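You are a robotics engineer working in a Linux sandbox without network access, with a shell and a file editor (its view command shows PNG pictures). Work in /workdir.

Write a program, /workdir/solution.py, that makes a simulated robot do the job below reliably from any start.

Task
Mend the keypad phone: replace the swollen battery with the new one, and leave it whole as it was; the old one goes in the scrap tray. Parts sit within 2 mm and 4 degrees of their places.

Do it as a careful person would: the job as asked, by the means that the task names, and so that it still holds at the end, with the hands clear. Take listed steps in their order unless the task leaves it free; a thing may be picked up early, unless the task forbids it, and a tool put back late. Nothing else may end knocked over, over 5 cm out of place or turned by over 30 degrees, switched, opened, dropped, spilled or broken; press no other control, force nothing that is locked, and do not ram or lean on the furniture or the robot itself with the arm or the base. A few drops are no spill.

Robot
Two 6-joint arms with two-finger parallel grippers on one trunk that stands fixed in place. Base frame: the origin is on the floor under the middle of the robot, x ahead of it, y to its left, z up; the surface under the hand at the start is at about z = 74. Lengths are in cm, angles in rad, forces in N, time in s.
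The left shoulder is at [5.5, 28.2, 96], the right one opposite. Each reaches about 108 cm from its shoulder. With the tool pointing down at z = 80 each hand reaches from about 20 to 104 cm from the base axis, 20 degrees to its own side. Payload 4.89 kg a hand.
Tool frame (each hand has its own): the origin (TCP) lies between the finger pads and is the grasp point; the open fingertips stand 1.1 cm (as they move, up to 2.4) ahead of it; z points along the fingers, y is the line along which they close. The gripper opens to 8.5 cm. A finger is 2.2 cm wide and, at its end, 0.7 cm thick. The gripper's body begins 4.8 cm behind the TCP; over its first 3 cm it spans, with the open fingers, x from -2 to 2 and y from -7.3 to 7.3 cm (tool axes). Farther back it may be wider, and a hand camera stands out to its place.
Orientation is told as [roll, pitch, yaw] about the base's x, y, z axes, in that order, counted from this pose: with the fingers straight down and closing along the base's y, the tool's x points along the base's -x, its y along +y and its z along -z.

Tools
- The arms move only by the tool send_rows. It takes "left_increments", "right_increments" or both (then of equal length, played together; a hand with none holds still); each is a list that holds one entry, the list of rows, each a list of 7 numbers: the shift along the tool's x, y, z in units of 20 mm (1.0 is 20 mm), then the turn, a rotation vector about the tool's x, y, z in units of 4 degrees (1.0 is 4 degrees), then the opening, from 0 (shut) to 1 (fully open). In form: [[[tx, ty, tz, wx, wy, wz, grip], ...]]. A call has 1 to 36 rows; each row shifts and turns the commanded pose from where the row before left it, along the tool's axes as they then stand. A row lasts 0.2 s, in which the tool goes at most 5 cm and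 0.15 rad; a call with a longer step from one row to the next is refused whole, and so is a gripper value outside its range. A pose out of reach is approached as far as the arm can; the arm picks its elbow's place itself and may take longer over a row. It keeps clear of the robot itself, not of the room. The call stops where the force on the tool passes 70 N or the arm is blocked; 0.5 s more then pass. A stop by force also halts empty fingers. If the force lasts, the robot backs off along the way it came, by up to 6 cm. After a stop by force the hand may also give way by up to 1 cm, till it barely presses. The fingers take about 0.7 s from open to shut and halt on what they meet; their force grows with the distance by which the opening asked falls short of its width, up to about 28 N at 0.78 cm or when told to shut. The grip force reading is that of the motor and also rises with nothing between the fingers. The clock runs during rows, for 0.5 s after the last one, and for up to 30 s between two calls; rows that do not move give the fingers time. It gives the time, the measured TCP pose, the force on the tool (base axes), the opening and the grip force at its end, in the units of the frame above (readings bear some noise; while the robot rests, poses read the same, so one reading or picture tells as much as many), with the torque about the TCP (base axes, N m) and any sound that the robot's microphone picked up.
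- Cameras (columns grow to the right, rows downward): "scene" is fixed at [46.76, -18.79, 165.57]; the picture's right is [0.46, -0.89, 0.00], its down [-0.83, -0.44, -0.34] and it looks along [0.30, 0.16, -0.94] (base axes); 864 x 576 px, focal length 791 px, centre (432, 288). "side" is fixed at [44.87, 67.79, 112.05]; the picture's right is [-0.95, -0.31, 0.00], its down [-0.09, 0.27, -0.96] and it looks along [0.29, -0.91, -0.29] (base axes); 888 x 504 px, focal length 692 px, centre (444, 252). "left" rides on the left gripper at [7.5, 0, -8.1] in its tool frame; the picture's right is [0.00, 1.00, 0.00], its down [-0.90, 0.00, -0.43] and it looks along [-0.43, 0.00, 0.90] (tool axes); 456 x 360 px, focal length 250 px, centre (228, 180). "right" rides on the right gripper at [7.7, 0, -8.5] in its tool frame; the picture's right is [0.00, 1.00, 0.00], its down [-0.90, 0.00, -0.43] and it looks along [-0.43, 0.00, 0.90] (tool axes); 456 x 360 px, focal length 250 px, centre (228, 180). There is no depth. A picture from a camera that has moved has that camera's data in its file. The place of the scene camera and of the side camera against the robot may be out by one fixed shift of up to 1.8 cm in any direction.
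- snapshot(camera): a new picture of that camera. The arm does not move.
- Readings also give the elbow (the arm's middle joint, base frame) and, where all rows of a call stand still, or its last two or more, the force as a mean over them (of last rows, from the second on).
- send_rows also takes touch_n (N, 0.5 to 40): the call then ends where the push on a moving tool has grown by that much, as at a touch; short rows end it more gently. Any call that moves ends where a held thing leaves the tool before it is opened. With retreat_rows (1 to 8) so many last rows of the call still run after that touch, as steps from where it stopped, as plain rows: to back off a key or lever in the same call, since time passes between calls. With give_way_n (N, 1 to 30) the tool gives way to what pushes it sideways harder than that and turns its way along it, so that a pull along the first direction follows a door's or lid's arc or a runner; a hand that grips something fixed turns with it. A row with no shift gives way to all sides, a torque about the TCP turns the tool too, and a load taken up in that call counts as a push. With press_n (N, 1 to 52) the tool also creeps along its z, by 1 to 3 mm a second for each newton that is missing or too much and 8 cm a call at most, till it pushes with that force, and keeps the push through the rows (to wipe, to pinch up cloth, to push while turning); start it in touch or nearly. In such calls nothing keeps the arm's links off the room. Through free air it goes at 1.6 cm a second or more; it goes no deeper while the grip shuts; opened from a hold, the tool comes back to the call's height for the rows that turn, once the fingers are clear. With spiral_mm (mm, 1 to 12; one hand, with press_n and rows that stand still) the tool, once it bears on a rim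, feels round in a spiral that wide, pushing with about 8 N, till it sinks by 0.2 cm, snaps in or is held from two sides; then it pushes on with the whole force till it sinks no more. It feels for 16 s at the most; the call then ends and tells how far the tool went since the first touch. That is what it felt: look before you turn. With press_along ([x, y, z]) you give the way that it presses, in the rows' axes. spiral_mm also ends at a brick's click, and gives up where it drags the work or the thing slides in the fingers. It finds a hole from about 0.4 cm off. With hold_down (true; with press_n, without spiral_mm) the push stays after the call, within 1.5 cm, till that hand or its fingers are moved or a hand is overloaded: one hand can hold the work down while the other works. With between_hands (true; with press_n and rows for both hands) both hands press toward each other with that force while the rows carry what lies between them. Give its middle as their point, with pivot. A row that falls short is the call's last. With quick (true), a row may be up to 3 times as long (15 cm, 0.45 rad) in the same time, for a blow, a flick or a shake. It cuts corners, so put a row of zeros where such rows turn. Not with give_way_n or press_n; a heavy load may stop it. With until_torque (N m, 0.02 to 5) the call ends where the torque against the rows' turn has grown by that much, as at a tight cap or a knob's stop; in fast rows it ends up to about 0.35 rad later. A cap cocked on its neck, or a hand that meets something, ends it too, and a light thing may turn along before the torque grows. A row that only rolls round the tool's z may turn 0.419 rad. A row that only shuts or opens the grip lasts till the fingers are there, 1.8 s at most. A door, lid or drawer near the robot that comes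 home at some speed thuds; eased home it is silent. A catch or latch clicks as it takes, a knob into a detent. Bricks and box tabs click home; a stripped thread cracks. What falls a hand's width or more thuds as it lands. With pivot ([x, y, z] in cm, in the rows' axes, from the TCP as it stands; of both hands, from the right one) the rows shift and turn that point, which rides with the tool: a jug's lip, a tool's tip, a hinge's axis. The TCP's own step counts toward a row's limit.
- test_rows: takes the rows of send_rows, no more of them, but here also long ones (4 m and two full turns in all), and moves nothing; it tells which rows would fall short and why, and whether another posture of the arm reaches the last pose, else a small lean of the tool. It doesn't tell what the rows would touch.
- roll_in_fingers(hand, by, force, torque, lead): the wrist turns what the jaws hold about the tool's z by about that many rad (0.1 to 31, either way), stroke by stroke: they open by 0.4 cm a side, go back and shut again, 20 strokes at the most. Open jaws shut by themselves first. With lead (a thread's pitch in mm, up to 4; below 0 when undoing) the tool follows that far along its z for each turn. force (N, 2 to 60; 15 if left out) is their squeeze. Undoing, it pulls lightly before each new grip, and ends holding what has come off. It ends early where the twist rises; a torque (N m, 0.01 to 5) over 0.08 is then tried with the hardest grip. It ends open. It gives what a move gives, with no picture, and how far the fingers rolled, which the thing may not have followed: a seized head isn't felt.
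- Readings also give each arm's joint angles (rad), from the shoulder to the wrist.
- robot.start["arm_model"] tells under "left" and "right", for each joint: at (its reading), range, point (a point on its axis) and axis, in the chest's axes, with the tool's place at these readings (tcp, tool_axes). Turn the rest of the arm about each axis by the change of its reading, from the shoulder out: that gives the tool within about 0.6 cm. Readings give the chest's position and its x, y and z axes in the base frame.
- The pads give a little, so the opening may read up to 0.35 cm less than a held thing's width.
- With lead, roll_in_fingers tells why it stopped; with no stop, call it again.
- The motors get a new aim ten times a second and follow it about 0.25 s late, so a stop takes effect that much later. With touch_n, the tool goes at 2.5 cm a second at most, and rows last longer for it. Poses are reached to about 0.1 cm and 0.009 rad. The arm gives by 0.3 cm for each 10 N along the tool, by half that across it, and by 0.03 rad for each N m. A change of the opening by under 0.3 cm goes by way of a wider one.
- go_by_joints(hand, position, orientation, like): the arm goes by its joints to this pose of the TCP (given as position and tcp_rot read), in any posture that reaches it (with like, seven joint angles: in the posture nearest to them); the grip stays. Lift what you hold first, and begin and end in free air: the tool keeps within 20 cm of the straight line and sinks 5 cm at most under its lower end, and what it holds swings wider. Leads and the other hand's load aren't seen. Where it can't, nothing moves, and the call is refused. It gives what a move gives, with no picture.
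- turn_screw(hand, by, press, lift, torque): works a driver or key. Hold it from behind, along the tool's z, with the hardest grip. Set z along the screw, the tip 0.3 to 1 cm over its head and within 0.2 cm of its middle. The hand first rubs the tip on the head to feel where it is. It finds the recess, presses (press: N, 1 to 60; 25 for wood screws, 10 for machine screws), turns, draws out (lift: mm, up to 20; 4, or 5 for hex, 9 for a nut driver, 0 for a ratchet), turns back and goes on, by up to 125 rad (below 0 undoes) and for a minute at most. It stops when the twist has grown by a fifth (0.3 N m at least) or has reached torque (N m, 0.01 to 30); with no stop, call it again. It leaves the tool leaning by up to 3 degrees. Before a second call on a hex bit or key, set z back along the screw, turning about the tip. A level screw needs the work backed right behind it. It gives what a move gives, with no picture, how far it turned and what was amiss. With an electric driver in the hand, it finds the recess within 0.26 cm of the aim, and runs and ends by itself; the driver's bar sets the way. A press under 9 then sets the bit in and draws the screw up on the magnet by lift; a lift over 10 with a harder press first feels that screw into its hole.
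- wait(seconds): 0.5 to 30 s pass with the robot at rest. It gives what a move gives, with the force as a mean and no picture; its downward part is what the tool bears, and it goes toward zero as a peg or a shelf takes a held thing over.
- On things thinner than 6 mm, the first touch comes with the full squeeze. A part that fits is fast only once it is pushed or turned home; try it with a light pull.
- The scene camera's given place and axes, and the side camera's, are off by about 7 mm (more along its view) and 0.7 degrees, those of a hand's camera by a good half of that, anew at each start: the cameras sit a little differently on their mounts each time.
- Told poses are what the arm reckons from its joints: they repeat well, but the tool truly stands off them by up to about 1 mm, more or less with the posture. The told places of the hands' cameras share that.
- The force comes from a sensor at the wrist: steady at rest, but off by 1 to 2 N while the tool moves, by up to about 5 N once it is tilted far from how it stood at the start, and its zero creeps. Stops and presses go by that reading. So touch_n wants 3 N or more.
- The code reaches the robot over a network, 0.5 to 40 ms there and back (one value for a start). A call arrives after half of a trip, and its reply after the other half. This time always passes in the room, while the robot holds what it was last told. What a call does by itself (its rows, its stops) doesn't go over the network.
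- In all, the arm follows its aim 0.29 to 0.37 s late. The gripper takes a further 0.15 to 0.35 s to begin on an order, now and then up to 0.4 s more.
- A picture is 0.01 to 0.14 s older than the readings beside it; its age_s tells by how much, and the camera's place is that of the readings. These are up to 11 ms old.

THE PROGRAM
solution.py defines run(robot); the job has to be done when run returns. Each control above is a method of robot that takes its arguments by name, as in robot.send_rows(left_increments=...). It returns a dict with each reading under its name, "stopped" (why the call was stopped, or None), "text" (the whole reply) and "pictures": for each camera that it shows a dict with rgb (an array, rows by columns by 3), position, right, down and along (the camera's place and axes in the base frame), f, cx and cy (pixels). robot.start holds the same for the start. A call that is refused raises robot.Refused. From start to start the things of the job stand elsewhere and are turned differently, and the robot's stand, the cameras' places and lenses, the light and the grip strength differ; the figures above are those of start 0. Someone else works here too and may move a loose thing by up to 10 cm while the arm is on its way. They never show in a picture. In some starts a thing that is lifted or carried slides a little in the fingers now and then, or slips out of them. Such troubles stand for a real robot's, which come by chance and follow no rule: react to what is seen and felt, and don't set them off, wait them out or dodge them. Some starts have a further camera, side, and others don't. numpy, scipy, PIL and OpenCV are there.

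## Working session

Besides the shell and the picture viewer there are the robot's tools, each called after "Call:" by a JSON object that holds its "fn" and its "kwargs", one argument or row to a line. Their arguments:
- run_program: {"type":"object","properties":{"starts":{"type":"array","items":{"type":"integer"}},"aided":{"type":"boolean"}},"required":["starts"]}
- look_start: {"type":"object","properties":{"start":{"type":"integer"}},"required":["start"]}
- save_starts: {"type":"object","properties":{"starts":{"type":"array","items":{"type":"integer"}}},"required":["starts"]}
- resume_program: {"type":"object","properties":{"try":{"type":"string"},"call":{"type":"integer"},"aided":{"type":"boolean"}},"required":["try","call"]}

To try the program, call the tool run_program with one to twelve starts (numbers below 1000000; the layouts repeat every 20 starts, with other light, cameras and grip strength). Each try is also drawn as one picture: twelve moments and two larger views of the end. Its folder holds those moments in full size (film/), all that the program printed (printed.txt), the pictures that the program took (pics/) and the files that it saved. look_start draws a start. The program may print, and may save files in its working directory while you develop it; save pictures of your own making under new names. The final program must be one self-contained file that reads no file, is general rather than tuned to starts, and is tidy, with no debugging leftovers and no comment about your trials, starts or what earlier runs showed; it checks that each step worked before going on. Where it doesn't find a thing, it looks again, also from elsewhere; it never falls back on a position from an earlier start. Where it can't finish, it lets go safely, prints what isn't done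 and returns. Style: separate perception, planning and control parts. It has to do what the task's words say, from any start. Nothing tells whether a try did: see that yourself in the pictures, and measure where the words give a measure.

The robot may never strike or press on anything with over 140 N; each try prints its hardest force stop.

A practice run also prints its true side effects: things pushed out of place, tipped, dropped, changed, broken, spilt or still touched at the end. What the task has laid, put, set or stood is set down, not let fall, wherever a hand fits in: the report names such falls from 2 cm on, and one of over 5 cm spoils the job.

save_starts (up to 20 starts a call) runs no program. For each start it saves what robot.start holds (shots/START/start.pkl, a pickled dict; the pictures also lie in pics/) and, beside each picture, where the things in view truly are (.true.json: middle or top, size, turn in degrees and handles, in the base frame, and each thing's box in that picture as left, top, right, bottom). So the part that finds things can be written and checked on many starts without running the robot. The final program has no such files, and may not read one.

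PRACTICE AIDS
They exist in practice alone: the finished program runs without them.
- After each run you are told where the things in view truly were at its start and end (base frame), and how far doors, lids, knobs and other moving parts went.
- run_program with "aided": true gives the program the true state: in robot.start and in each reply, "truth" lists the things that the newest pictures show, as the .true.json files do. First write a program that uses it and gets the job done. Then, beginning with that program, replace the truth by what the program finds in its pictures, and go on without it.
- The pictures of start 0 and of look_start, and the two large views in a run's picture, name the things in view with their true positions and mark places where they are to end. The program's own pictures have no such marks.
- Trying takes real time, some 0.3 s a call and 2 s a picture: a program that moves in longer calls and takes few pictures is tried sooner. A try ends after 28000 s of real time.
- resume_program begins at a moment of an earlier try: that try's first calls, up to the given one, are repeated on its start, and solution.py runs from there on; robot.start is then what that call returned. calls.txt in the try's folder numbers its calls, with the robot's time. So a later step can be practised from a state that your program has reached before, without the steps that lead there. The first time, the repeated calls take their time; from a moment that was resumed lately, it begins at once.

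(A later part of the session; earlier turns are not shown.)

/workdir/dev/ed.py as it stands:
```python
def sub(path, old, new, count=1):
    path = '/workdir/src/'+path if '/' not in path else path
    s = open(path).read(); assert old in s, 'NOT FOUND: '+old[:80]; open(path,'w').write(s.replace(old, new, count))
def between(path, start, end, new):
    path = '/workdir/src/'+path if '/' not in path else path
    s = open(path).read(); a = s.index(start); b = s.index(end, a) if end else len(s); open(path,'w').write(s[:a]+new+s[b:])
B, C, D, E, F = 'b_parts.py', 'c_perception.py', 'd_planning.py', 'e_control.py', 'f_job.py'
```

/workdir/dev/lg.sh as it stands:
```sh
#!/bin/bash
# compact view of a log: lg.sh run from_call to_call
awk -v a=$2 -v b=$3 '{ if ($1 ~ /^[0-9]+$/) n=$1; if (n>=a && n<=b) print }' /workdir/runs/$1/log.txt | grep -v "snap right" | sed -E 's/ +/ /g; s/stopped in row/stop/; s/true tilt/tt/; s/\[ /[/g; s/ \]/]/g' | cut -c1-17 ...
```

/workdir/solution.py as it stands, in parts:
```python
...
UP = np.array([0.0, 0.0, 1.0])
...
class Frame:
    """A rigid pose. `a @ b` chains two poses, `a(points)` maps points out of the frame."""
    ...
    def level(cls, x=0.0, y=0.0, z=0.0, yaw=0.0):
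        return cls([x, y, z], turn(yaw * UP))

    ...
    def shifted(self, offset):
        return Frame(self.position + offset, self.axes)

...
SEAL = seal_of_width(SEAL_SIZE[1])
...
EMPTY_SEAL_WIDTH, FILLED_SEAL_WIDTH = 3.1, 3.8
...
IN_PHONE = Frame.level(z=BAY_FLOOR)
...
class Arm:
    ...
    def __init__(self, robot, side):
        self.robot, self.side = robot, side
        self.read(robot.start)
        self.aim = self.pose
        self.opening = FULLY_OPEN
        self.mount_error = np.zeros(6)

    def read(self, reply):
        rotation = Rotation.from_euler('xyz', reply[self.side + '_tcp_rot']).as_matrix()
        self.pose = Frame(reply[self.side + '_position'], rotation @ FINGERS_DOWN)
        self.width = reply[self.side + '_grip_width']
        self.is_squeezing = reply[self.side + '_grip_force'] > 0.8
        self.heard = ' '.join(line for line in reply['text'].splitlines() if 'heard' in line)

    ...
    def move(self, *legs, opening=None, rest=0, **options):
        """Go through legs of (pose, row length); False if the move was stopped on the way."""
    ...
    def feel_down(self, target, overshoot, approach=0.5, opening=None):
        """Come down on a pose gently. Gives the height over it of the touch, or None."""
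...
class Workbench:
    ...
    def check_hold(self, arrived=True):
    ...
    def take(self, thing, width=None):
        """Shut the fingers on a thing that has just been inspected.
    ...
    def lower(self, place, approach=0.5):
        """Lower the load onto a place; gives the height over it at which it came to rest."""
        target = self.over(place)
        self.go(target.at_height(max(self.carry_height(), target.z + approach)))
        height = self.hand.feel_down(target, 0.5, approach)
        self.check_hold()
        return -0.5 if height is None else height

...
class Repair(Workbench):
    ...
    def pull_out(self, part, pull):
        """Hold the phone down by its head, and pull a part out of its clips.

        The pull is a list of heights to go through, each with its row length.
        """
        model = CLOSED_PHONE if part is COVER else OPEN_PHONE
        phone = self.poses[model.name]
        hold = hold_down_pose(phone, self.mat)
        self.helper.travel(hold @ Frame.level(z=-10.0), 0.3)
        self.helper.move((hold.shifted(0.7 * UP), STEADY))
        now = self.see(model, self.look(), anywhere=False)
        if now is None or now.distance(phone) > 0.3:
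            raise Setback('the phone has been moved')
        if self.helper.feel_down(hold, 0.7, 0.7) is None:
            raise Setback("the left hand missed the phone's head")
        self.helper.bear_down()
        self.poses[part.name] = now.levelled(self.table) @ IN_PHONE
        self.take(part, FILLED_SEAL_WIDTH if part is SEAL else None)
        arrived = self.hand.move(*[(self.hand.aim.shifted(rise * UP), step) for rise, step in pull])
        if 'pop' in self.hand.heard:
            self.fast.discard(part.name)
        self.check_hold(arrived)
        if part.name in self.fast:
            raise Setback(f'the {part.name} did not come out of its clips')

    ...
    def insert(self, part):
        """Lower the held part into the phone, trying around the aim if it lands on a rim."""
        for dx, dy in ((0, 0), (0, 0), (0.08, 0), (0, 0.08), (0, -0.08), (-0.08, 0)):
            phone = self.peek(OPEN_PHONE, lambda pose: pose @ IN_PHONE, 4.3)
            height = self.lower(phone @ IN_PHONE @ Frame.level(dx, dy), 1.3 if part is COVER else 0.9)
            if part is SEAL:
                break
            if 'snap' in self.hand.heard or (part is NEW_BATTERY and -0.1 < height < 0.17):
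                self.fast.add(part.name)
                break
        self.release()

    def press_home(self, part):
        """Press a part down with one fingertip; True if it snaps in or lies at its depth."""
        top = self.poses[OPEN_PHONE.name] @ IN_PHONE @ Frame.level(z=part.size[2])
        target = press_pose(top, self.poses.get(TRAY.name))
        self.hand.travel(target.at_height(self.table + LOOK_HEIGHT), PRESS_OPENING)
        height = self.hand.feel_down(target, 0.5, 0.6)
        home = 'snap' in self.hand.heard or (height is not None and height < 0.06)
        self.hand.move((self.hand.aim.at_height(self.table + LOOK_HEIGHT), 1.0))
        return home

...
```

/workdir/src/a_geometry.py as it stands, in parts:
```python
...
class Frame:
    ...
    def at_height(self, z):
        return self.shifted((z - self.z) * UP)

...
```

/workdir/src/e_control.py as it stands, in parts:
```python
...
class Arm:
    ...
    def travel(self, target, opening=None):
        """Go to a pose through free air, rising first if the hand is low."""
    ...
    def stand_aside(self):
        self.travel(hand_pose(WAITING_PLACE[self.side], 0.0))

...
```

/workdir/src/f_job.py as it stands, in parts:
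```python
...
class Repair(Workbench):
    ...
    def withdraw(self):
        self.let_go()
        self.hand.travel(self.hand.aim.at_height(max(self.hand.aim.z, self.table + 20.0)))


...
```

```bash
cd /workdir; cat src/c_perception.py
```

```text
# ======================================================================================
# Perception
# ======================================================================================

# How each colour stands out from its surroundings, as weights on red, green and blue.
CONTRAST = {
    'dark': (-0.33, -0.33, -0.33), 'light': (0.33, 0.33, 0.33), 'yellow': (0.5, 0.5, -1.0),
    'orange': (1.0, -1.0, 0.0), 'red': (1.0, -1.0, 0.0), 'blue': (-1.0, 0.0, 1.0),
}


def ramp(values, low, high):
    return np.clip((values - low) / (high - low), 0.0, 1.0)


class View:
    """A picture, the camera that took it, and which of its pixels are blocked."""

    def __init__(self, picture, mount_error=np.zeros(6)):
        self.rgb = picture['rgb'].astype(np.float32)
        self.focal = picture['f']
        self.centre = np.array([picture['cx'], picture['cy']]) - 0.5
        axes = np.column_stack([picture['right'], picture['down'], picture['along']])
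        self.told = Frame(picture['position'], Rotation.from_matrix(axes).as_matrix())
        self.clear = np.ones(self.rgb.shape[:2], np.float32)
        self.remount(mount_error)
        self.balance(np.full(3, np.percentile(self.rgb, 70)))

    def remount(self, error):
        self.camera = self.told @ Frame(error[:3], turn(error[3:]))

    def project(self, points):
        local = (points - self.camera.position) @ self.camera.axes
        return self.centre + self.focal * local[..., :2] / np.maximum(local[..., 2:], 0.5)

    def sample(self, image, points):
        """The image's values at points of the room; 0 for those outside of the picture."""
        pixels = self.project(points).astype(np.float32)
        rows = pixels.reshape(-1, pixels.shape[-2], 2)
        values = [cv2.remap(image, chunk, None, cv2.INTER_LINEAR)
                  for chunk in np.array_split(rows, 1 + len(rows) // 30000)]
        return np.concatenate(values).reshape(pixels.shape[:-1] + image.shape[2:])

    def block(self, points):
        """Ignore whatever lies behind the convex body with these corners."""
        hull = cv2.convexHull(np.round(self.project(points)).astype(np.int32))
        cv2.fillConvexPoly(self.clear, hull, 0.0)

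    def without(self, colour):
        """The same view with everything of one colour blocked."""
        other = copy.copy(self)
        other.clear = self.clear * (1 - cv2.dilate(np.uint8(self.colours[colour] > 0.5), np.ones((5, 5))))
        return other

    def balance(self, mat_colour):
        """Scale the colours so that the mat is a neutral 1, and sort the pixels by colour."""
        self.image = (self.rgb / mat_colour).astype(np.float32)
        smooth = cv2.GaussianBlur(self.image, (0, 0), 0.7)
        hue, saturation, value = cv2.split(cv2.cvtColor(smooth, cv2.COLOR_RGB2HSV))

        def tint(middle, width, least):
            near = 1 - ramp(np.abs(wrap(hue - middle, 360)), width, width + 5)
            return near * ramp(saturation, least, least + 0.1) * ramp(value, 0.15, 0.25)

        self.colours = {
            'yellow': tint(47, 14, 0.3), 'orange': tint(18, 8, 0.35), 'red': tint(356, 10, 0.2),
            'blue': tint(215, 18, 0.3), 'stain': tint(42, 25, 0.0) * (1 - ramp(saturation, 0.4, 0.5)),
            'dark': 1 - ramp(value, 0.5, 0.62),
            'grey': (1 - ramp(saturation, 0.3, 0.4)) * ramp(value, 0.3, 0.4),
        }


class Mat:
    """The work mat: its extent and which of its cells are free."""

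    CELL = 0.25
    CELLS = np.stack(np.meshgrid(np.arange(25.0, 105.0, CELL), np.arange(-55.0, 55.0, CELL),
                                 [TABLE_HEIGHT], indexing='ij'), -1)[:, :, 0]

    def __init__(self, free):
        self.free = free
        self.low, self.high = self.CELLS[free].min(axis=0), self.CELLS[free].max(axis=0)

    @classmethod
    def find(cls, view):
        """The mat is the warmest of the large, plain, light areas of the table."""
        plan = view.sample(view.image * view.clear[..., None], cls.CELLS)
        logs = np.log(cv2.GaussianBlur(plan, (0, 0), 1.0) + 0.02)
        light = logs.mean(axis=2)
        warmth = cv2.GaussianBlur(logs[..., 0] - logs[..., 2], (0, 0), 1.0)
        slope = np.hypot(*np.gradient(light)) + np.hypot(*np.gradient(warmth))
        plain = (slope < 0.03) & (light > -0.7) & (np.abs(warmth) < 0.3)
        count, labels, stats, _ = cv2.connectedComponentsWithStats(np.uint8(plain), connectivity=4)
        large = [k for k in range(1, count) if stats[k, cv2.CC_STAT_AREA] * cls.CELL ** 2 > 450]
        if not large:
            return None
        best = max(large, key=lambda k: np.median(warmth[labels == k]))
        return cls(cv2.morphologyEx(np.uint8(labels == best), cv2.MORPH_CLOSE, np.ones((3, 3))) > 0)

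    def points(self, spacing, margin=0.0):
        """A grid of points over the mat and a margin around it."""
        xs, ys = (np.arange(self.low[k] - margin, self.high[k] + margin, spacing) for k in (0, 1))
        return grid(xs, ys, [TABLE_HEIGHT])

    def colour_in(self, view):
        """The mat's colour in a picture, or None where too little of it shows."""
        points = self.points(0.5, -1.0)
        colours = view.sample(view.rgb, points)[view.sample(view.clear, points) > 0.99]
        colours = colours[np.ptp(colours, axis=1) < 0.15 * colours.max(axis=1)]
        if len(colours) < 100:
            return None
        brightness = colours.sum(axis=1)
        return np.median(colours[brightness >= np.percentile(brightness, 40)], axis=0)


def colour_match(thing, view, poses):
    """For each pose (rows of x, y, z, yaw): the share of the thing's colour patches that
    agrees with the picture, and the share that can be seen at all."""
    cos, sin = np.cos(poses[:, 3:]), np.sin(poses[:, 3:])
    agreeing, seen = [], []
    for patch in thing.patches:
        colour = view.colours[patch.colour]
        image = np.dstack([(colour if patch.present else 1 - colour) * view.clear, view.clear])
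        layers = []
        for x, y, z in (layer.T for layer in patch.layers):
            turned = np.stack(np.broadcast_arrays(cos * x - sin * y, sin * x + cos * y, z), -1)
            layers.append(view.sample(image, poses[:, None, :3] + turned))
        shares = np.max(layers, axis=0).mean(axis=1)
        agreeing.append(shares[:, 0])
        seen.append(shares[:, 1])
    return np.mean(agreeing, axis=0), np.mean(seen, axis=0)


def match(thing, view, poses):
    """Improve the best of the poses by a narrowing random search; None if none fits."""
    random = np.random.default_rng(0)
    for spread in (0.5, 0.3, 0.2, 0.1, 0.05, 0.0):
        agreeing, seen = colour_match(thing, view, poses)
        order = np.argsort(0.6 * seen - agreeing)
        best, best_seen, best_agreeing = poses[order[:12]], seen[order[0]], agreeing[order[0]]
        steps = random.normal(size=(600, 4)) * spread * [1, 1, 0, 1.5 / thing.size[0]]
        poses = np.vstack([best, np.resize(best, steps.shape) + steps])
    if best_seen > 0.15 and best_agreeing > 0.75 * best_seen:
        return Frame.level(*best[0])
    return None


def pose_rows(pose):
    return np.array([[*pose.position, pose.yaw]])


def poses_anywhere(thing, view, mat, z):
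    """Poses that put the thing's first patch on each place that has its colour."""
    patch = thing.patches[0]
    anchor = patch.layers[0].mean(axis=0)
    places = mat.points(0.3, -1.0 if patch.colour == 'dark' else 5.0)
    places[:, 2] = z + anchor[2]
    places = places[view.sample(view.colours[patch.colour] * view.clear, places) > 0.5]
    places = places[::1 + len(places) // 700]
    return np.vstack([np.column_stack([places - turn(yaw * UP) @ anchor, np.full(len(places), yaw)])
                      for yaw in np.arange(-math.pi, math.pi, math.pi / 15)])


def edge_points(thing, view, pose):
    """The thing's edge points: where they are, where the foot of the wall below them is if
    that faces the camera, their outward ways and their contrasts."""
    eye = pose.inverse()(view.camera.position)
    rims, feet, outward, contrasts = [], [], [], []
    for edge in thing.edges:
        wall_shows = (eye - edge.points[0]) @ edge.outward > 0
        feet.append(edge.points - wall_shows * edge.wall * UP)
        rims.append(feet[-1] if edge.colour == 'dark' else edge.points)
        outward += [edge.outward] * len(edge.points)
        contrasts += [CONTRAST[edge.colour]] * len(edge.points)
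    return np.vstack(rims), np.vstack(feet), np.array(outward), np.array(contrasts)


def steepest_fall(view, points, outward, contrasts, reach):
    """How far outward of each point its colour ends (nan if it does not), and whether the
    point can be seen."""
    step = 0.025
    offsets = np.arange(-reach, reach + step / 2, step)
    lines = points[:, None] + outward[:, None] * offsets[:, None]
    inner, outer = (view.sample(view.image, lines + side * outward[:, None]) for side in (-0.06, 0.06))
    fall = cv2.GaussianBlur(np.einsum('nkc,nc->nk', inner - outer, contrasts), (0, 1), 1.5, sigmaY=0.01)
    visible = view.sample(view.clear, lines[:, np.abs(offsets) < reach / 2]).min(axis=1) > 0.99
    peak = 1 + np.argmax(fall[:, 1:-1], axis=1)
    before, top, after = (fall[np.arange(len(fall)), peak + k] for k in (-1, 0, 1))
    found = offsets[peak] + step * 0.5 * (before - after) / (before - 2 * top + after - 1e-9)
    return np.where(visible & (top > np.maximum(0.05, np.maximum(before, after))), found, np.nan), visible


Sighting = namedtuple('Sighting', 'view points outward pixels normals possible')


def sight_edges(thing, view, pose, reach):
    """Find each edge point in the picture, within `reach` of where the pose puts it.

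    Depending on the light, a coloured wall stands out at its rim or at its foot.
    """
    rims, feet, outward, contrasts = edge_points(thing, view, pose)
    (at_rim, _), (at_foot, visible) = (
        steepest_fall(view, pose(points), outward @ pose.axes.T, contrasts, reach) for points in (rims, feet))
    use_rim = np.isnan(at_foot) | (np.abs(at_rim) < np.abs(at_foot))
    found = np.where(use_rim, at_rim, at_foot)
    rows = visible & ~np.isnan(found)
    points, outward = np.where(use_rim[:, None], rims, feet)[rows], outward[rows]
    pixels = view.project(pose(points + outward * found[rows, None]))
    along = view.project(pose(points + 0.1 * np.cross(UP, outward))) - view.project(pose(points))
    normals = along[:, ::-1] * [1, -1] / np.linalg.norm(along, axis=1, keepdims=True)
    return Sighting(view, points, outward, pixels, normals, int(visible.sum()))


def edge_misses(sighting, pose):
    """The distance in pixels from each sighted edge point to where the pose puts it."""
    expected = sighting.view.project(pose(sighting.points))
    return ((expected - sighting.pixels) * sighting.normals).sum(axis=1)


# How far a fit may be expected to move a pose: shifts along, then turns about, its axes.
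SLIDING = np.array([1.0, 1.0, 0.0, 0.0, 0.0, 0.3])
TUMBLING = np.array([1.0, 1.0, 1.0, 0.3, 0.3, 0.3])
SLIPPING = np.array([1.0, 0.3, 0.5, 0.0, 0.1, 0.02])
MOUNT_PLAY = np.array([0.3, 0.3, 0.5, 0.01, 0.01, 0.01])
EDGE_TOLERANCE = 1.2

Fit = namedtuple('Fit', 'pose quality')


def nudged(pose, change):
    return pose @ Frame(change[:3], turn(change[3:]))


def fit_edges(thing, view, pose, freedom=SLIDING):
    """Fit a pose to the edges; its quality is the share of visible edge points that agree."""
    def misses(values):
        return np.concatenate([edge_misses(sighting, nudged(pose, values * freedom)), 0.3 * values])

    best = np.zeros(6)
    for reach, tolerance in ((0.45, 2.0), (0.3, 1.0), (0.2, 0.5), (0.2, 0.5)):
        sighting = sight_edges(thing, view, nudged(pose, best * freedom), reach)
        best = least_squares(misses, best, loss='cauchy', f_scale=tolerance, max_nfev=12).x
    hits = sighting.outward[np.abs(misses(best)[:-6]) < EDGE_TOLERANCE]
    pinned_down = np.abs(hits).sum(axis=0)[:2].min() >= 4
    return Fit(nudged(pose, best * freedom), pinned_down * len(hits) / max(1, sighting.possible))


def fit_around(thing, view, pose, freedom=SLIDING):
    """Like fit_edges, but a poor fit is tried again from nearby: stripes fit fairly well one
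    stripe off, and the foot of a wall can pass for its rim."""
    fits = [fit_edges(thing, view, pose, freedom)]
    if thing is COVER or thing is CLOSED_PHONE:
        shifts = [(-1.0, 0.0), (1.0, 0.0)]
    else:
        shifts = [(-0.35, 0.0), (0.35, 0.0), (0.0, -0.35), (0.0, 0.35)]
    if fits[0].quality < 0.95:
        fits += [fit_edges(thing, view, fits[0].pose @ Frame.level(*shift), freedom) for shift in shifts]
    return max(fits, key=lambda fit: fit.quality)


def fit_mount_error(thing, views, guess):
    """The camera's mounting error that makes views of one level thing agree, or None."""
    sightings = []
    for view in views:
        fit = fit_edges(thing, view, match(thing, view, pose_rows(guess)) or guess, TUMBLING)
        if fit.quality > 0.8:
            sightings.append(sight_edges(thing, view, fit.pose, 0.2))
    if len(sightings) < 3:
        return None

    def misses(values):
        for view in views:
            view.remount(values[6:] * MOUNT_PLAY)
        pose = nudged(guess, values[:6] * SLIDING)
        return np.concatenate([edge_misses(sighting, pose) for sighting in sightings] + [0.3 * values])

    best = least_squares(misses, np.zeros(12), loss='soft_l1').x
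    best = least_squares(misses, best, loss='cauchy', f_scale=0.5).x
    return best[6:] * MOUNT_PLAY if np.mean(np.abs(misses(best)) < EDGE_TOLERANCE) > 0.9 else None


def along_sight(thing, view, pose, z):
    """The level pose at another height whose top shows at the same place of the picture."""
    eye, top = view.camera.position, pose.position + thing.size[2] * UP
    moved = top + (top - eye) * (z - pose.z) / (top[2] - eye[2])
    return Frame.level(*moved[:2], z, pose.yaw)


def measure(thing, view, starts, supports):
    """The pose that a thing has near one of the starting poses, or None.

    It is taken to lie level at one of the heights that `supports` gives for its place,
    unless its edges clearly say otherwise.
    """
    rough = match(thing, view, starts) if len(starts) else None
    if rough is None:
        return None
    trials = [along_sight(thing, view, rough, z) for z in supports(rough)]
    if len(starts) == 1 and rough.distance(Frame.level(*starts[0])) < 1.5:
        trials.append(Frame.level(*starts[0]).at_height(trials[0].z))
    fits = []
    for trial in trials:
        fits.append(fit_around(thing, view, trial))
        if fits[-1].quality > 0.85:
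            return fits[-1].pose
    level = max(fits, key=lambda fit: fit.quality)
    is_loose = thing.name in LOOSE_PARTS
    free = fit_edges(thing, view, level.pose, TUMBLING)
    if is_loose and free.quality < 0.85:
        leaning = [along_sight(thing, view, rough, level.pose.z + 0.7) @ Frame(np.zeros(3), turn(tilt))
                   for tilt in ([0, 0, 0], [0, 0.25, 0], [0, -0.25, 0], [0.25, 0, 0], [-0.25, 0, 0])]
        free = max([free] + [fit_edges(thing, view, start, TUMBLING) for start in leaning],
                   key=lambda fit: fit.quality)
    if free.quality < max(0.75, level.quality + 0.1):
        return level.pose if level.quality > 0.6 else None
    if free.pose.tilt < 0.08 and abs(free.pose.z - level.pose.z) < (0.4 if is_loose else 1.2):
        return along_sight(thing, view, free.pose, level.pose.z)
    return free.pose if is_loose else None


def facing_like(thing, pose, guess):
    """Of the two poses that a symmetric thing can be said to have, the one nearer the guess."""
    if thing.symmetric and abs(wrap(pose.yaw - guess.yaw)) > math.pi / 2:
        return pose @ Frame.level(yaw=math.pi)
    return pose


def find(thing, view, guess, supports, mat=None):
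    """Look for a thing near the guess and then, if a mat is given, anywhere on that."""
    if thing is OPEN_PHONE or thing is COVER:
        view = view.without('orange')
    pose = measure(thing, view, pose_rows(guess), supports)
    if pose is None and mat is not None:
        pose = measure(thing, view, poses_anywhere(thing, view, mat, guess.z), supports)
    return pose and facing_like(thing, pose, guess)


def find_held(thing, view, guess):
    """Where a thing lies in the fingers, in which it may have slid; None if it is not seen."""
    fit = fit_around(thing, view, guess)
    if fit.quality < 0.85:
        rough = match(thing, view, pose_rows(guess)) or guess
        slid = max((fit_edges(thing, view, start, SLIPPING) for start in (guess, rough)),
                   key=lambda option: option.quality)
        if slid.quality > fit.quality + 0.1:
            fit = slid
    return fit.pose if fit.quality > 0.6 else None
```

```bash
cd /workdir; cat > /tmp/e1.py <<'EOF'
exec(open('/workdir/dev/ed.py').read())
sub(E, """        self.robot, self.side = robot, side
        self.read(robot.start)""", """        self.robot, self.side = robot, side
        self.listen()
        self.read(robot.start)""")
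sub(E, """    def read(self, reply):""", """    def listen(self):
        \"\"\"From now on, gather the sounds that come up while this arm moves.\"\"\"
        self.heard = ''

    def read(self, reply):""")
sub(E, """self.heard = ' '.join(line""", """self.heard += ' '.join(line""")
sub(F, """        self.take(part, FILLED_SEAL_WIDTH if part is SEAL else None)
        arrived = self.hand.move(*[(self.hand.aim.shifted(rise * UP), step) for rise, step in pull])
        if 'pop' in self.hand.heard:
            self.fast.discard(part.name)
        self.check_hold(arrived)
""", """        self.hand.listen()
        try:
            self.take(part, FILLED_SEAL_WIDTH if part is SEAL else None)
            legs = [(self.hand.aim.shifted(rise * UP), step) for rise, step in pull]
            self.check_hold(self.hand.move(*legs))
        finally:
            if 'pop' in self.hand.heard:
                self.fast.discard(part.name)
""")
sub(F, """            height = self.lower(phone @ IN_PHONE @ Frame.level(dx, dy)""", """            self.hand.listen()
            height = self.lower(phone @ IN_PHONE @ Frame.level(dx, dy)""")
sub(F, """        height = self.hand.feel_down(target, 0.5, 0.6)
""", """        self.hand.listen()
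        height = self.hand.feel_down(target, 0.5, 0.6)
""")
EOF
python3 /tmp/e1.py && dev/build.sh && python3 -c "import ast;ast.parse(open('solution.py').read())"; cat dev/build.sh
```

```text
1519 solution.py
#!/bin/bash
cd /workdir
if [ "$1" = final ]; then cat src/*.py > solution.py; else cat src/*.py dev/trace.py > solution.py; fi
python3 -c "exec(open('/workdir/solution.py').read())" && wc -l solution.py
```

Call:
{"fn": "run_program", "kwargs": {
  "starts": [16],
  "aided": true
}}

```text
start 16: the program ran to its end; ended at 265 s after 147 calls; force stops 0; side effects: none; picture: runs/059_start16/film.png
truly, at the start (base frame, cm): keypad phone middle [66.4, 3.3, 75.0], turned -104.0 degrees; new battery middle [78.6, 12.5, 75.6], turned -58.0 degrees; yellow back cover middle [66.0, 2.0, 75.5], turned -104.0 degrees; scrap top [77.5, -22.0, 74.4], turned -90.0 degrees; tool housing middle [80.5, 25.0, 79.0], turned -90.0 degrees; winding rod middle [80.6, 31.9, 79.2], turned -90.0 degrees; knurled chuck nut middle [74.0, 28.5, 75.3], turned -90.0 degrees; chuck body middle [67.5, 32.0, 75.4], turned -90.0 degrees; nose piece middle [61.2, 25.0, 75.6], turned -90.0 degrees; grey parts board middle [71.0, 28.5, 75.4], turned -90.0 degrees; ball bearing middle [61.2, 32.0, 75.5], turned -90.0 degrees; battery board middle [78.6, 12.5, 74.6], turned -58.0 degrees; leaflet middle [98.4, 43.5, 87.3], turned -90.0 degrees; gearbox middle [80.5, 55.0, 76.6], turned -90.0 degrees; scrap tray middle [77.5, -22.0, 75.2], turned -90.0 degrees; grey parts board middle [71.0, 58.5, 74.6], turned -90.0 degrees
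truly, at the end (base frame, cm): keypad phone middle [66.5, 3.3, 75.0], turned -105.0 degrees; new battery middle [66.2, 1.9, 75.3], turned -105.0 degrees; battery seal middle [66.2, 1.9, 75.4], turned -105.0 degrees; yellow back cover middle [66.2, 1.9, 75.5], turned -104.0 degrees; scrap top [77.5, -22.0, 74.4], turned -90.0 degrees; battery board middle [78.6, 12.5, 74.6], turned -58.0 degrees; collet middle [67.5, 25.0, 75.1], turned -90.0 degrees; nose piece middle [61.2, 25.0, 75.6], turned -90.0 degrees; tool housing middle [80.5, 25.0, 79.0], turned -90.0 degrees; scrap tray middle [77.5, -22.0, 75.2], turned -90.0 degrees; knurled chuck nut middle [74.0, 28.5, 75.3], turned -90.0 degrees; grey parts board middle [71.0, 28.5, 75.4], turned -90.0 degrees; chuck body middle [67.5, 32.0, 75.4], turned -90.0 degrees; ball bearing middle [61.2, 32.0, 75.5], turned -90.0 degrees; winding rod middle [80.6, 31.9, 79.2], turned -90.0 degrees; leaflet middle [102.0, -7.2, 87.3], turned -103.0 degrees
Trying again: the new battery slipped from the fingers.
The phone has its new battery and is closed; the old one is in the scrap tray.
```

```bash
cd /workdir; python3 dev/sm.py 059; grep -n "old battery" runs/059_start16/log.txt | cut -c1-200; cat runs/059_start16/printed.txt; ls runs/059_start16 | head -30
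```

```text
059_start16 COV <pop> 0.05 COV LOO <pop> FREE across FREE liftoff FREE SCRAP 0.06 SCRAP NB fetch layout 0.03 NB !left@101 [@102 the new battery slipped from the fingers.] NB 0.07 NB SE 0.62 SE press <snap | stopped> SE BC <snap | stopped> -0.00 BC
100:      find old battery: [66.22  2.07 75.19] yaw 164.7 tilt 0.0  ERR [-0.1  -0.09 -0.01] -0.3 true tilt 0 q=[1.0]
105:      find old battery: [66.21  2.07 75.19] yaw 165.4 tilt 0.0  ERR [-0.09 -0.09 -0.01] +0.4 true tilt 0 q=[1.0]
106:take old battery
121:      find old battery: [ 77.52 -21.96  74.39] yaw 89.7 tilt 0.0  ERR [ 0.04 -0.12 -0.01] -0.3 true tilt 0 q=[1.0]
Trying again: the new battery slipped from the fingers.
The phone has its new battery and is closed; the old one is in the scrap tray.
calls.txt
film
film.png
log.txt
pics
printed.txt
s002.pkl
s004.pkl
s008.pkl
s010.pkl
s012.pkl
s014.pkl
s016.pkl
s019.pkl
s032.pkl
s034.pkl
s037.pkl
s048.pkl
s055.pkl
s064.pkl
s066.pkl
s070.pkl
s076.pkl
s078.pkl
s081.pkl
s083.pkl
s085.pkl
s087.pkl
s089.pkl
s098.pkl
```

View /workdir/runs/059_start16/film.png

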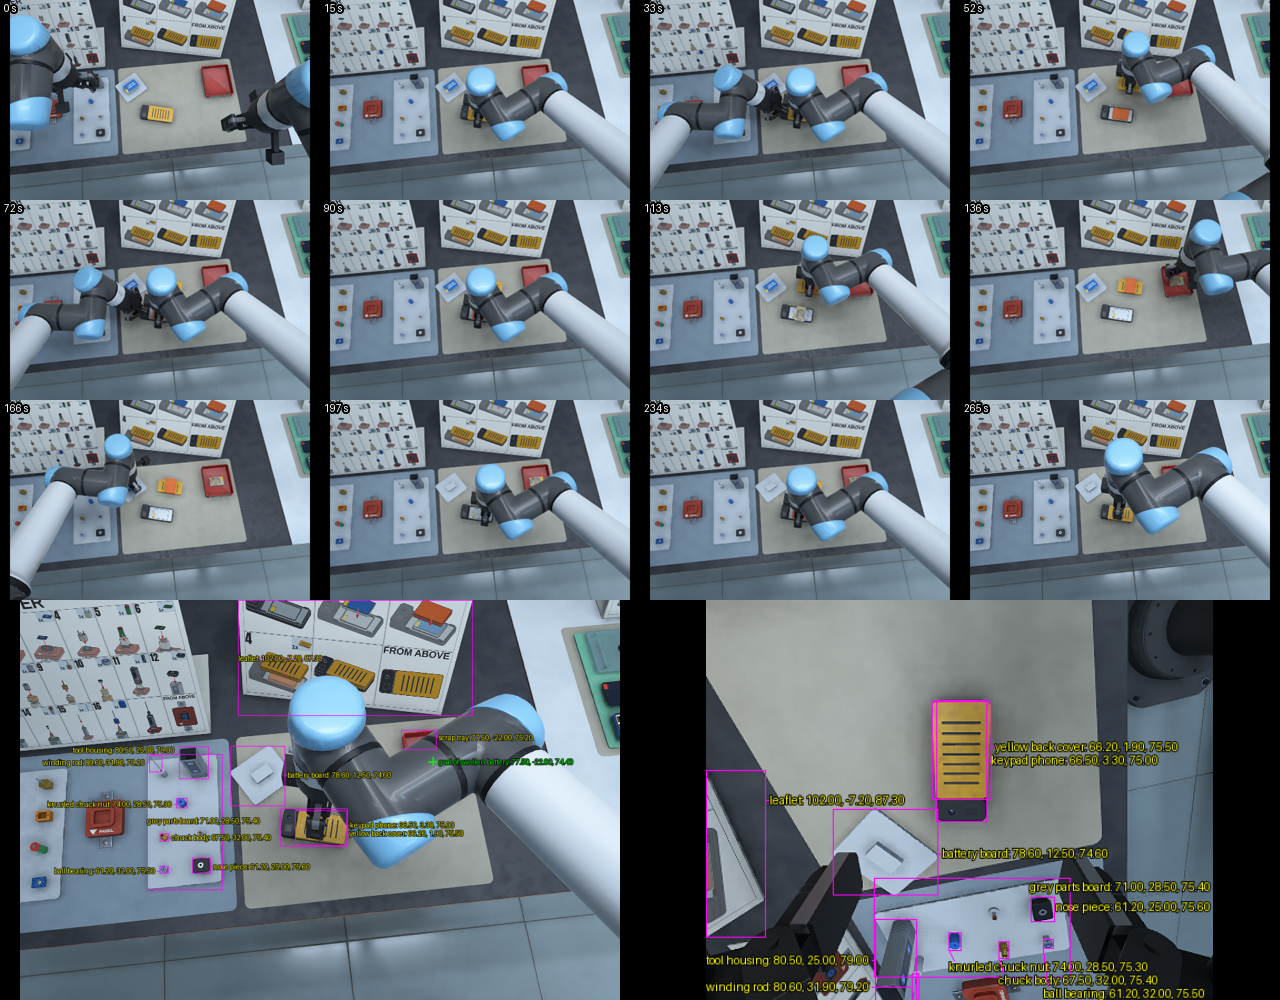

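```bash
cd /workdir; dev/lg.sh 059_start16 76 147 | cut -c1-220
```

```text
 find old battery: [77.52 -21.96 74.39] yaw 89.7 tilt 0.0 ERR [0.04 -0.12 -0.01] -0.3 tt 0 q=[1.0]
 find scrap tray: [77.64 -21.97 73.99] yaw -0.2 tilt 0.0 ERR [-0.03 0.14 -0.01] -0.2 tt 0 q=[1.0]
fit new battery
 77 [141.8] r n=17 p=[77.98 12.01 80.99] F=[-0.3 -0.5 0.2] w=8.53 gf=0.0 
 find new battery: [78.65 12.6 75.29] yaw -58.2 tilt 0.0 ERR [-0.06 0.1 -0.01] -0.2 tt 0 q=[0.9, 0.89, 0.9, 0.9, 0.9]
fetch new battery
let_go
 79 [146.3] r n=18 p=[49.87 -41.95 101.81] F=[-0.2 0. 0.4] w=8.53 gf=0.1 
calibrate phone
 80 [150.2] l n=16 p=[66.31 1.96 81.14] F=[-1. 0.2 0.5] w=8.49 gf=0.1 
 81 snap left
 find phone: [66.67 1.65 73.99] yaw -104.2 tilt 0.0 ERR [0.18 0.47 -0.01] -0.2 tt 0 q=[0.51, 0.51, 0.51, 0.51, 0.51, 0.2, 0.17, 0.23, 0.23, 0.51, 1.0]
 82 [151.8] l n=3 p=[60.68 6.29 84.07] F=[0.1 0.1 0.] w=8.49 gf=0.1 
 83 snap left
 84 [156.2] l n=18 p=[67.19 3.63 85.13] F=[-0.1 0.1 0.] w=8.49 gf=0.1 
 85 snap left
 86 [158.8] l n=9 p=[66.87 2.58 82.05] F=[0. 0.3 0.5] w=8.49 gf=0.1 
 87 snap left
 CAL [1.0, 1.0, 1.0, 0.99] [0.5 -0.06 -0.4 -0.42 -0.3 0.02]
 88 [163.2] l n=17 p=[78.68 12.68 81.] F=[-0.4 0. 0.3] w=8.49 gf=0.0 
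 89 snap left
 find new battery: [78.67 12.48 75.29] yaw -58.1 tilt 0.0 ERR [0.06 0.04 -0.01] -0.1 tt 0 q=[0.9, 0.9, 0.9, 0.9, 0.9]
lay_out new battery
take new battery
 90 [166.1] l n=10 touch_n p=[78.67 12.53 77.73] F=[-0.2 -0.4 0.6] w=4.99 gf=0.0 
 91 [168.1] l n=1 p=[78.67 12.53 77.74] F=[-0.4 -0.2 0.5] w=3.6 gf=25.8 
lower
 92 [172.2] l n=17 p=[64.99 -9.95 79.36] F=[-0.2 0.4 -0.1] w=3.6 gf=25.7 
 93 [175.6] l n=17 touch_n p=[64.97 -9.96 76.47] F=[0. 0. 0.6] w=3.6 gf=25.6 stop 14 TOUCH
 -> lower 0.029825574346489248 
 94 [176.9] l n=1 p=[64.97 -9.97 76.47] F=[-0.2 -0.1 0.5] w=4.99 gf=0.0 
 95 [178.2] l n=3 p=[64.96 -9.97 80.99] F=[-0.2 0. -0.1] w=4.99 gf=0.1 
let_go
 96 [182.8] l n=19 p=[44.85 51.88 102.25] F=[0.2 -0.1 0.3] w=4.99 gf=0.1 
fit new battery
 97 [185.9] r n=12 p=[64.91 -9.98 80.93] F=[-0.6 -0.3 0.6] w=8.53 gf=0.1 
 find new battery: [65.06 -9.84 73.99] yaw -104.1 tilt 0.0 ERR [-0.07 0.04 -0.01] -0.1 tt 0 q=[0.9, 0.9, 0.9, 0.9, 0.9]
take new battery
 99 [189.4] r n=13 touch_n p=[65.09 -9.79 76.35] F=[-0.4 0. 0.6] w=4.99 gf=0.0 
 100 [191.3] r n=1 p=[65.08 -9.79 76.35] F=[-0.4 0.1 0.5] w=3.6 gf=26.1 
insert new battery
 101 [193.8] r n=12 p=[66.7 -0.14 79.24] F=[-0.6 -1. 0.5] w=0.0 gf=16.3 stop 10 the held thing left the tool; the commanded pose is now the measured one
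 102 [194.7] r n=1 p=[66.67 -0.22 79.22] F=[-0.2 0.2 0.3] w=0.0 gf=15.6 
## Trying again: the new battery slipped from the fingers.
let_go
 103 [195.6] r n=1 p=[66.63 -0.19 80.9] F=[-0.1 0.1 0.2] w=0.0 gf=15.5 
fit new battery
 104 [196.7] r n=2 p=[66.62 -0.32 80.94] F=[-0.3 0. 0.] w=8.53 gf=0.1 
 find new battery: [65.88 -6.58 73.99] yaw -100.9 tilt 0.0 ERR [-0.04 0.07 -0.01] +0.1 tt 0 q=[0.78, 0.78, 0.78, 0.78, 0.78, 0.91]
 106 [198.3] r n=3 p=[65.9 -6.59 80.94] F=[-0.5 0.5 -0.1] w=8.53 gf=0.1 
 find new battery: [65.86 -6.51 73.99] yaw -100.6 tilt 0.0 ERR [-0.1 0.04 -0.01] +0.4 tt 0 q=[0.9, 0.9, 0.9, 0.9, 0.9]
take new battery
 108 [201.7] r n=13 touch_n p=[65.88 -6.57 76.41] F=[-0.2 0.2 0.6] w=5.05 gf=0.1 
 109 [203.9] r n=1 p=[65.88 -6.57 76.42] F=[-0.4 0.4 0.7] w=3.6 gf=26.0 
insert new battery
 110 [206.8] r n=11 p=[67.63 5.77 79.29] F=[0.1 -0.7 -0.1] w=3.6 gf=26.1 
 held[0.04 0.08 0.] new battery: [67.7 5.79 76.86] yaw -104.1 tilt 0.6 ERR [-0.02 0.1 0.06] -0.1 tt 1 q=[0.88, 0.88, 0.88, 0.88, 0.88]
 find phone: [66.29 1.93 73.99] yaw -104.6 tilt 0.0 ERR [0.01 0.03 -0.01] -0.6 tt 0 q=[1.0]
lower
 112 [208.4] r n=4 p=[66.21 1.88 79.34] F=[-0.1 0.2 -0.1] w=3.6 gf=25.7 
 113 [211.7] r n=17 touch_n p=[66.22 1.95 77.49] F=[-0.4 0.2 1.] w=3.6 gf=25.4 stop 14 TOUCH
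 -> lower 0.07011160745280165 
 114 [213.0] r n=1 p=[66.22 1.95 77.49] F=[-0.1 0. 0.7] w=4.99 gf=0.0 
 115 [214.1] r n=2 p=[66.18 1.93 80.99] F=[-0.4 0. 0.1] w=4.99 gf=0.1 
fit new battery
 116 [215.9] r n=2 p=[66.29 1.94 81.] F=[-0.1 -0.1 0.5] w=8.53 gf=0.1 
 find new battery: [66.27 2. 74.99] yaw -104.5 tilt 0.0 ERR [-0.12 0.05 -0.01] -0.5 tt 0 q=[0.9, 0.9, 0.9, 0.9, 0.9]
 find phone: [66.28 1.95 73.99] yaw -104.5 tilt 0.0 ERR [-0.01 0.02 -0.01] -0.5 tt 0 q=[1.0]
fit seal
 118 [219.4] r n=13 p=[77.17 -3.23 81.] F=[-0.4 0.5 0.3] w=8.53 gf=0.1 
 find seal: [77.16 -3.11 75.04] yaw 166.2 tilt 0.0 ERR [0.06 -0.08 0.04] +0.2 tt 0 q=[1.0]
take seal
 120 [222.2] r n=10 touch_n p=[77.19 -3.14 77.52] F=[0. 0.2 0.7] w=5.49 gf=0.2 
 121 [223.7] r n=1 p=[77.18 -3.13 77.58] F=[0.2 0.7 2.] w=3.13 gf=2.3 
insert seal
 122 [227.4] r n=15 p=[67.4 6.14 79.39] F=[0.1 -0.6 0.1] w=3.07 gf=1.6 
 held[0.01 0.06 0.] seal: [67.47 6.09 76.85] yaw -105.2 tilt 0.3 ERR [-0.01 0.07 0.05] -0.2 tt 0 q=[1.0]
 find phone: [66.29 1.96 73.99] yaw -104.5 tilt 0.0 ERR [-0.03 0.02 -0.01] -0.5 tt 0 q=[1.0]
lower
 124 [229.0] r n=4 p=[66.21 2.03 79.44] F=[0. 0. 0.1] w=3.07 gf=2.4 
 125 [231.3] r n=17 touch_n p=[66.23 2.04 78.15] F=[-0.2 -0.2 0.6] w=3.13 gf=2.1 stop 9 TOUCH
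 -> lower 0.6199748795078222 
 126 [233.0] r n=1 p=[66.23 2.04 78.17] F=[-0.2 0. 0.6] w=8.49 gf=0.2 
 127 [234.1] r n=2 p=[66.21 2.06 81.02] F=[-0.3 -0.3 -0.1] w=8.49 gf=0.0 
fit seal
 128 [235.2] r n=2 p=[66.28 1.98 81.01] F=[-0.4 -0.1 0.1] w=8.49 gf=0.0 
 find seal: [66.29 1.94 74.99] yaw -105.2 tilt 0.0 ERR [-0.06 0.08 -0.11] -1.2 tt 0 q=[0.78, 0.79, 0.81, 0.78, 0.79, 0.5, 0.5, 0.5, 0.5, 0.5, 0.81, 0.79, 0.81, 0.9, 0.9]
 find phone: [66.28 1.96 73.99] yaw -104.6 tilt 0.0 ERR [-0.02 0.02 -0.01] -0.6 tt 0 q=[1.0]
press_home seal
 130 [236.6] r n=2 p=[63.39 2.75 80.98] F=[0. -0.8 0.] w=5.27 gf=0.0 
 131 [240.5] r n=18 touch_n p=[63.39 2.77 77.92] F=[-0.4 -0.6 1.3] w=5.27 gf=0.2 heard: snap | stop 17 TOUCH
 132 [242.0] r n=4 p=[63.38 2.66 80.96] F=[-0.4 0.1 0.3] w=5.27 gf=0.0 
 -> press_home True 
fit seal
 133 [243.1] r n=2 p=[66.29 1.91 80.97] F=[-0.9 -0.5 0.5] w=8.49 gf=0.1 
 find seal: [66.27 1.92 74.99] yaw -104.8 tilt 0.0 ERR [-0.03 0.06 -0.01] +0.2 tt 0 q=[1.0]
 find phone: [66.27 1.94 73.99] yaw -104.7 tilt 0.0 ERR [-0.03 0.13 -0.01] +0.3 tt 0 q=[1.0]
fit back cover
 135 [244.8] r n=4 p=[77.21 -3.02 80.95] F=[-0.8 0. 0.5] w=8.49 gf=0.0 
 find back cover: [77.05 -2.89 73.99] yaw -104.0 tilt 0.0 ERR [-0.12 0.02 -0.01] +0.0 tt 0 q=[1.0]
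take back cover
 137 [248.2] r n=13 touch_n p=[77.09 -2.86 76.33] F=[-0.2 -0.2 0.7] w=7.01 gf=0.0 
 138 [250.3] r n=1 p=[77.09 -2.86 76.34] F=[-0.3 -0.2 1.2] w=5.39 gf=26.0 
insert back cover
 139 [253.2] r n=11 p=[67.35 6.17 79.27] F=[-0.1 -0.2 0.1] w=5.39 gf=25.6 
 held[0.03 0.09 0.] back cover: [67.41 6.1 76.91] yaw -104.5 tilt 0.4 ERR [-0.03 0.11 0.01] -0.5 tt 1 q=[1.0]
 find phone: [66.27 1.94 73.99] yaw -104.7 tilt 0.0 ERR [-0.03 0.13 -0.01] +0.3 tt 0 q=[1.0]
lower
 141 [254.8] r n=4 p=[66.23 1.97 79.3] F=[-0.2 0.2 0.2] w=5.39 gf=25.5 
 142 [259.0] r n=20 touch_n p=[66.2 2.02 77.34] F=[-0.2 0.1 1.3] w=5.39 gf=25.6 heard: snap | stop 18 TOUCH
 -> lower -7.83092298632937e-05 
 143 [260.5] r n=1 p=[66.2 2.02 77.34] F=[-0.1 -0.1 0.9] w=7.04 gf=0.0 
 144 [261.6] r n=2 p=[66.17 2.01 80.95] F=[-0.3 0.1 0.] w=7.04 gf=0.1 
fit back cover
 145 [262.7] r n=2 p=[66.28 1.89 80.97] F=[-0.8 0. 0.3] w=8.53 gf=0.1 
 find back cover: [66.23 1.92 74.99] yaw -104.5 tilt 0.0 ERR [-0.03 0.03 -0.01] -0.5 tt 0 q=[0.98]
 find phone: [66.23 1.92 73.99] yaw -104.5 tilt 0.0 ERR [0. 0.1 -0.01] +0.5 tt 0 q=[1.0]
## The phone has its new battery and is closed; the old one is in the scrap tray.
let_go
 147 [264.5] r n=5 p=[66.18 1.93 94.01] F=[-0.4 -0.3 -0.1] w=8.53 gf=0.1 
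```

```bash
cd /workdir; cat > /tmp/e1.py <<'EOF'
exec(open('/workdir/dev/ed.py').read())
sub(F, """        self.hand.travel(self.hand.aim.at_height(max(self.hand.aim.z, self.table + 20.0)))
""", """        self.hand.travel(self.hand.aim.at_height(max(self.hand.aim.z, self.table + 15.0)))
        self.hand.stand_aside()
""")
EOF
python3 /tmp/e1.py && dev/build.sh; rm -rf src_v059; cp -r src src_v059
```

```text
1520 solution.py
```

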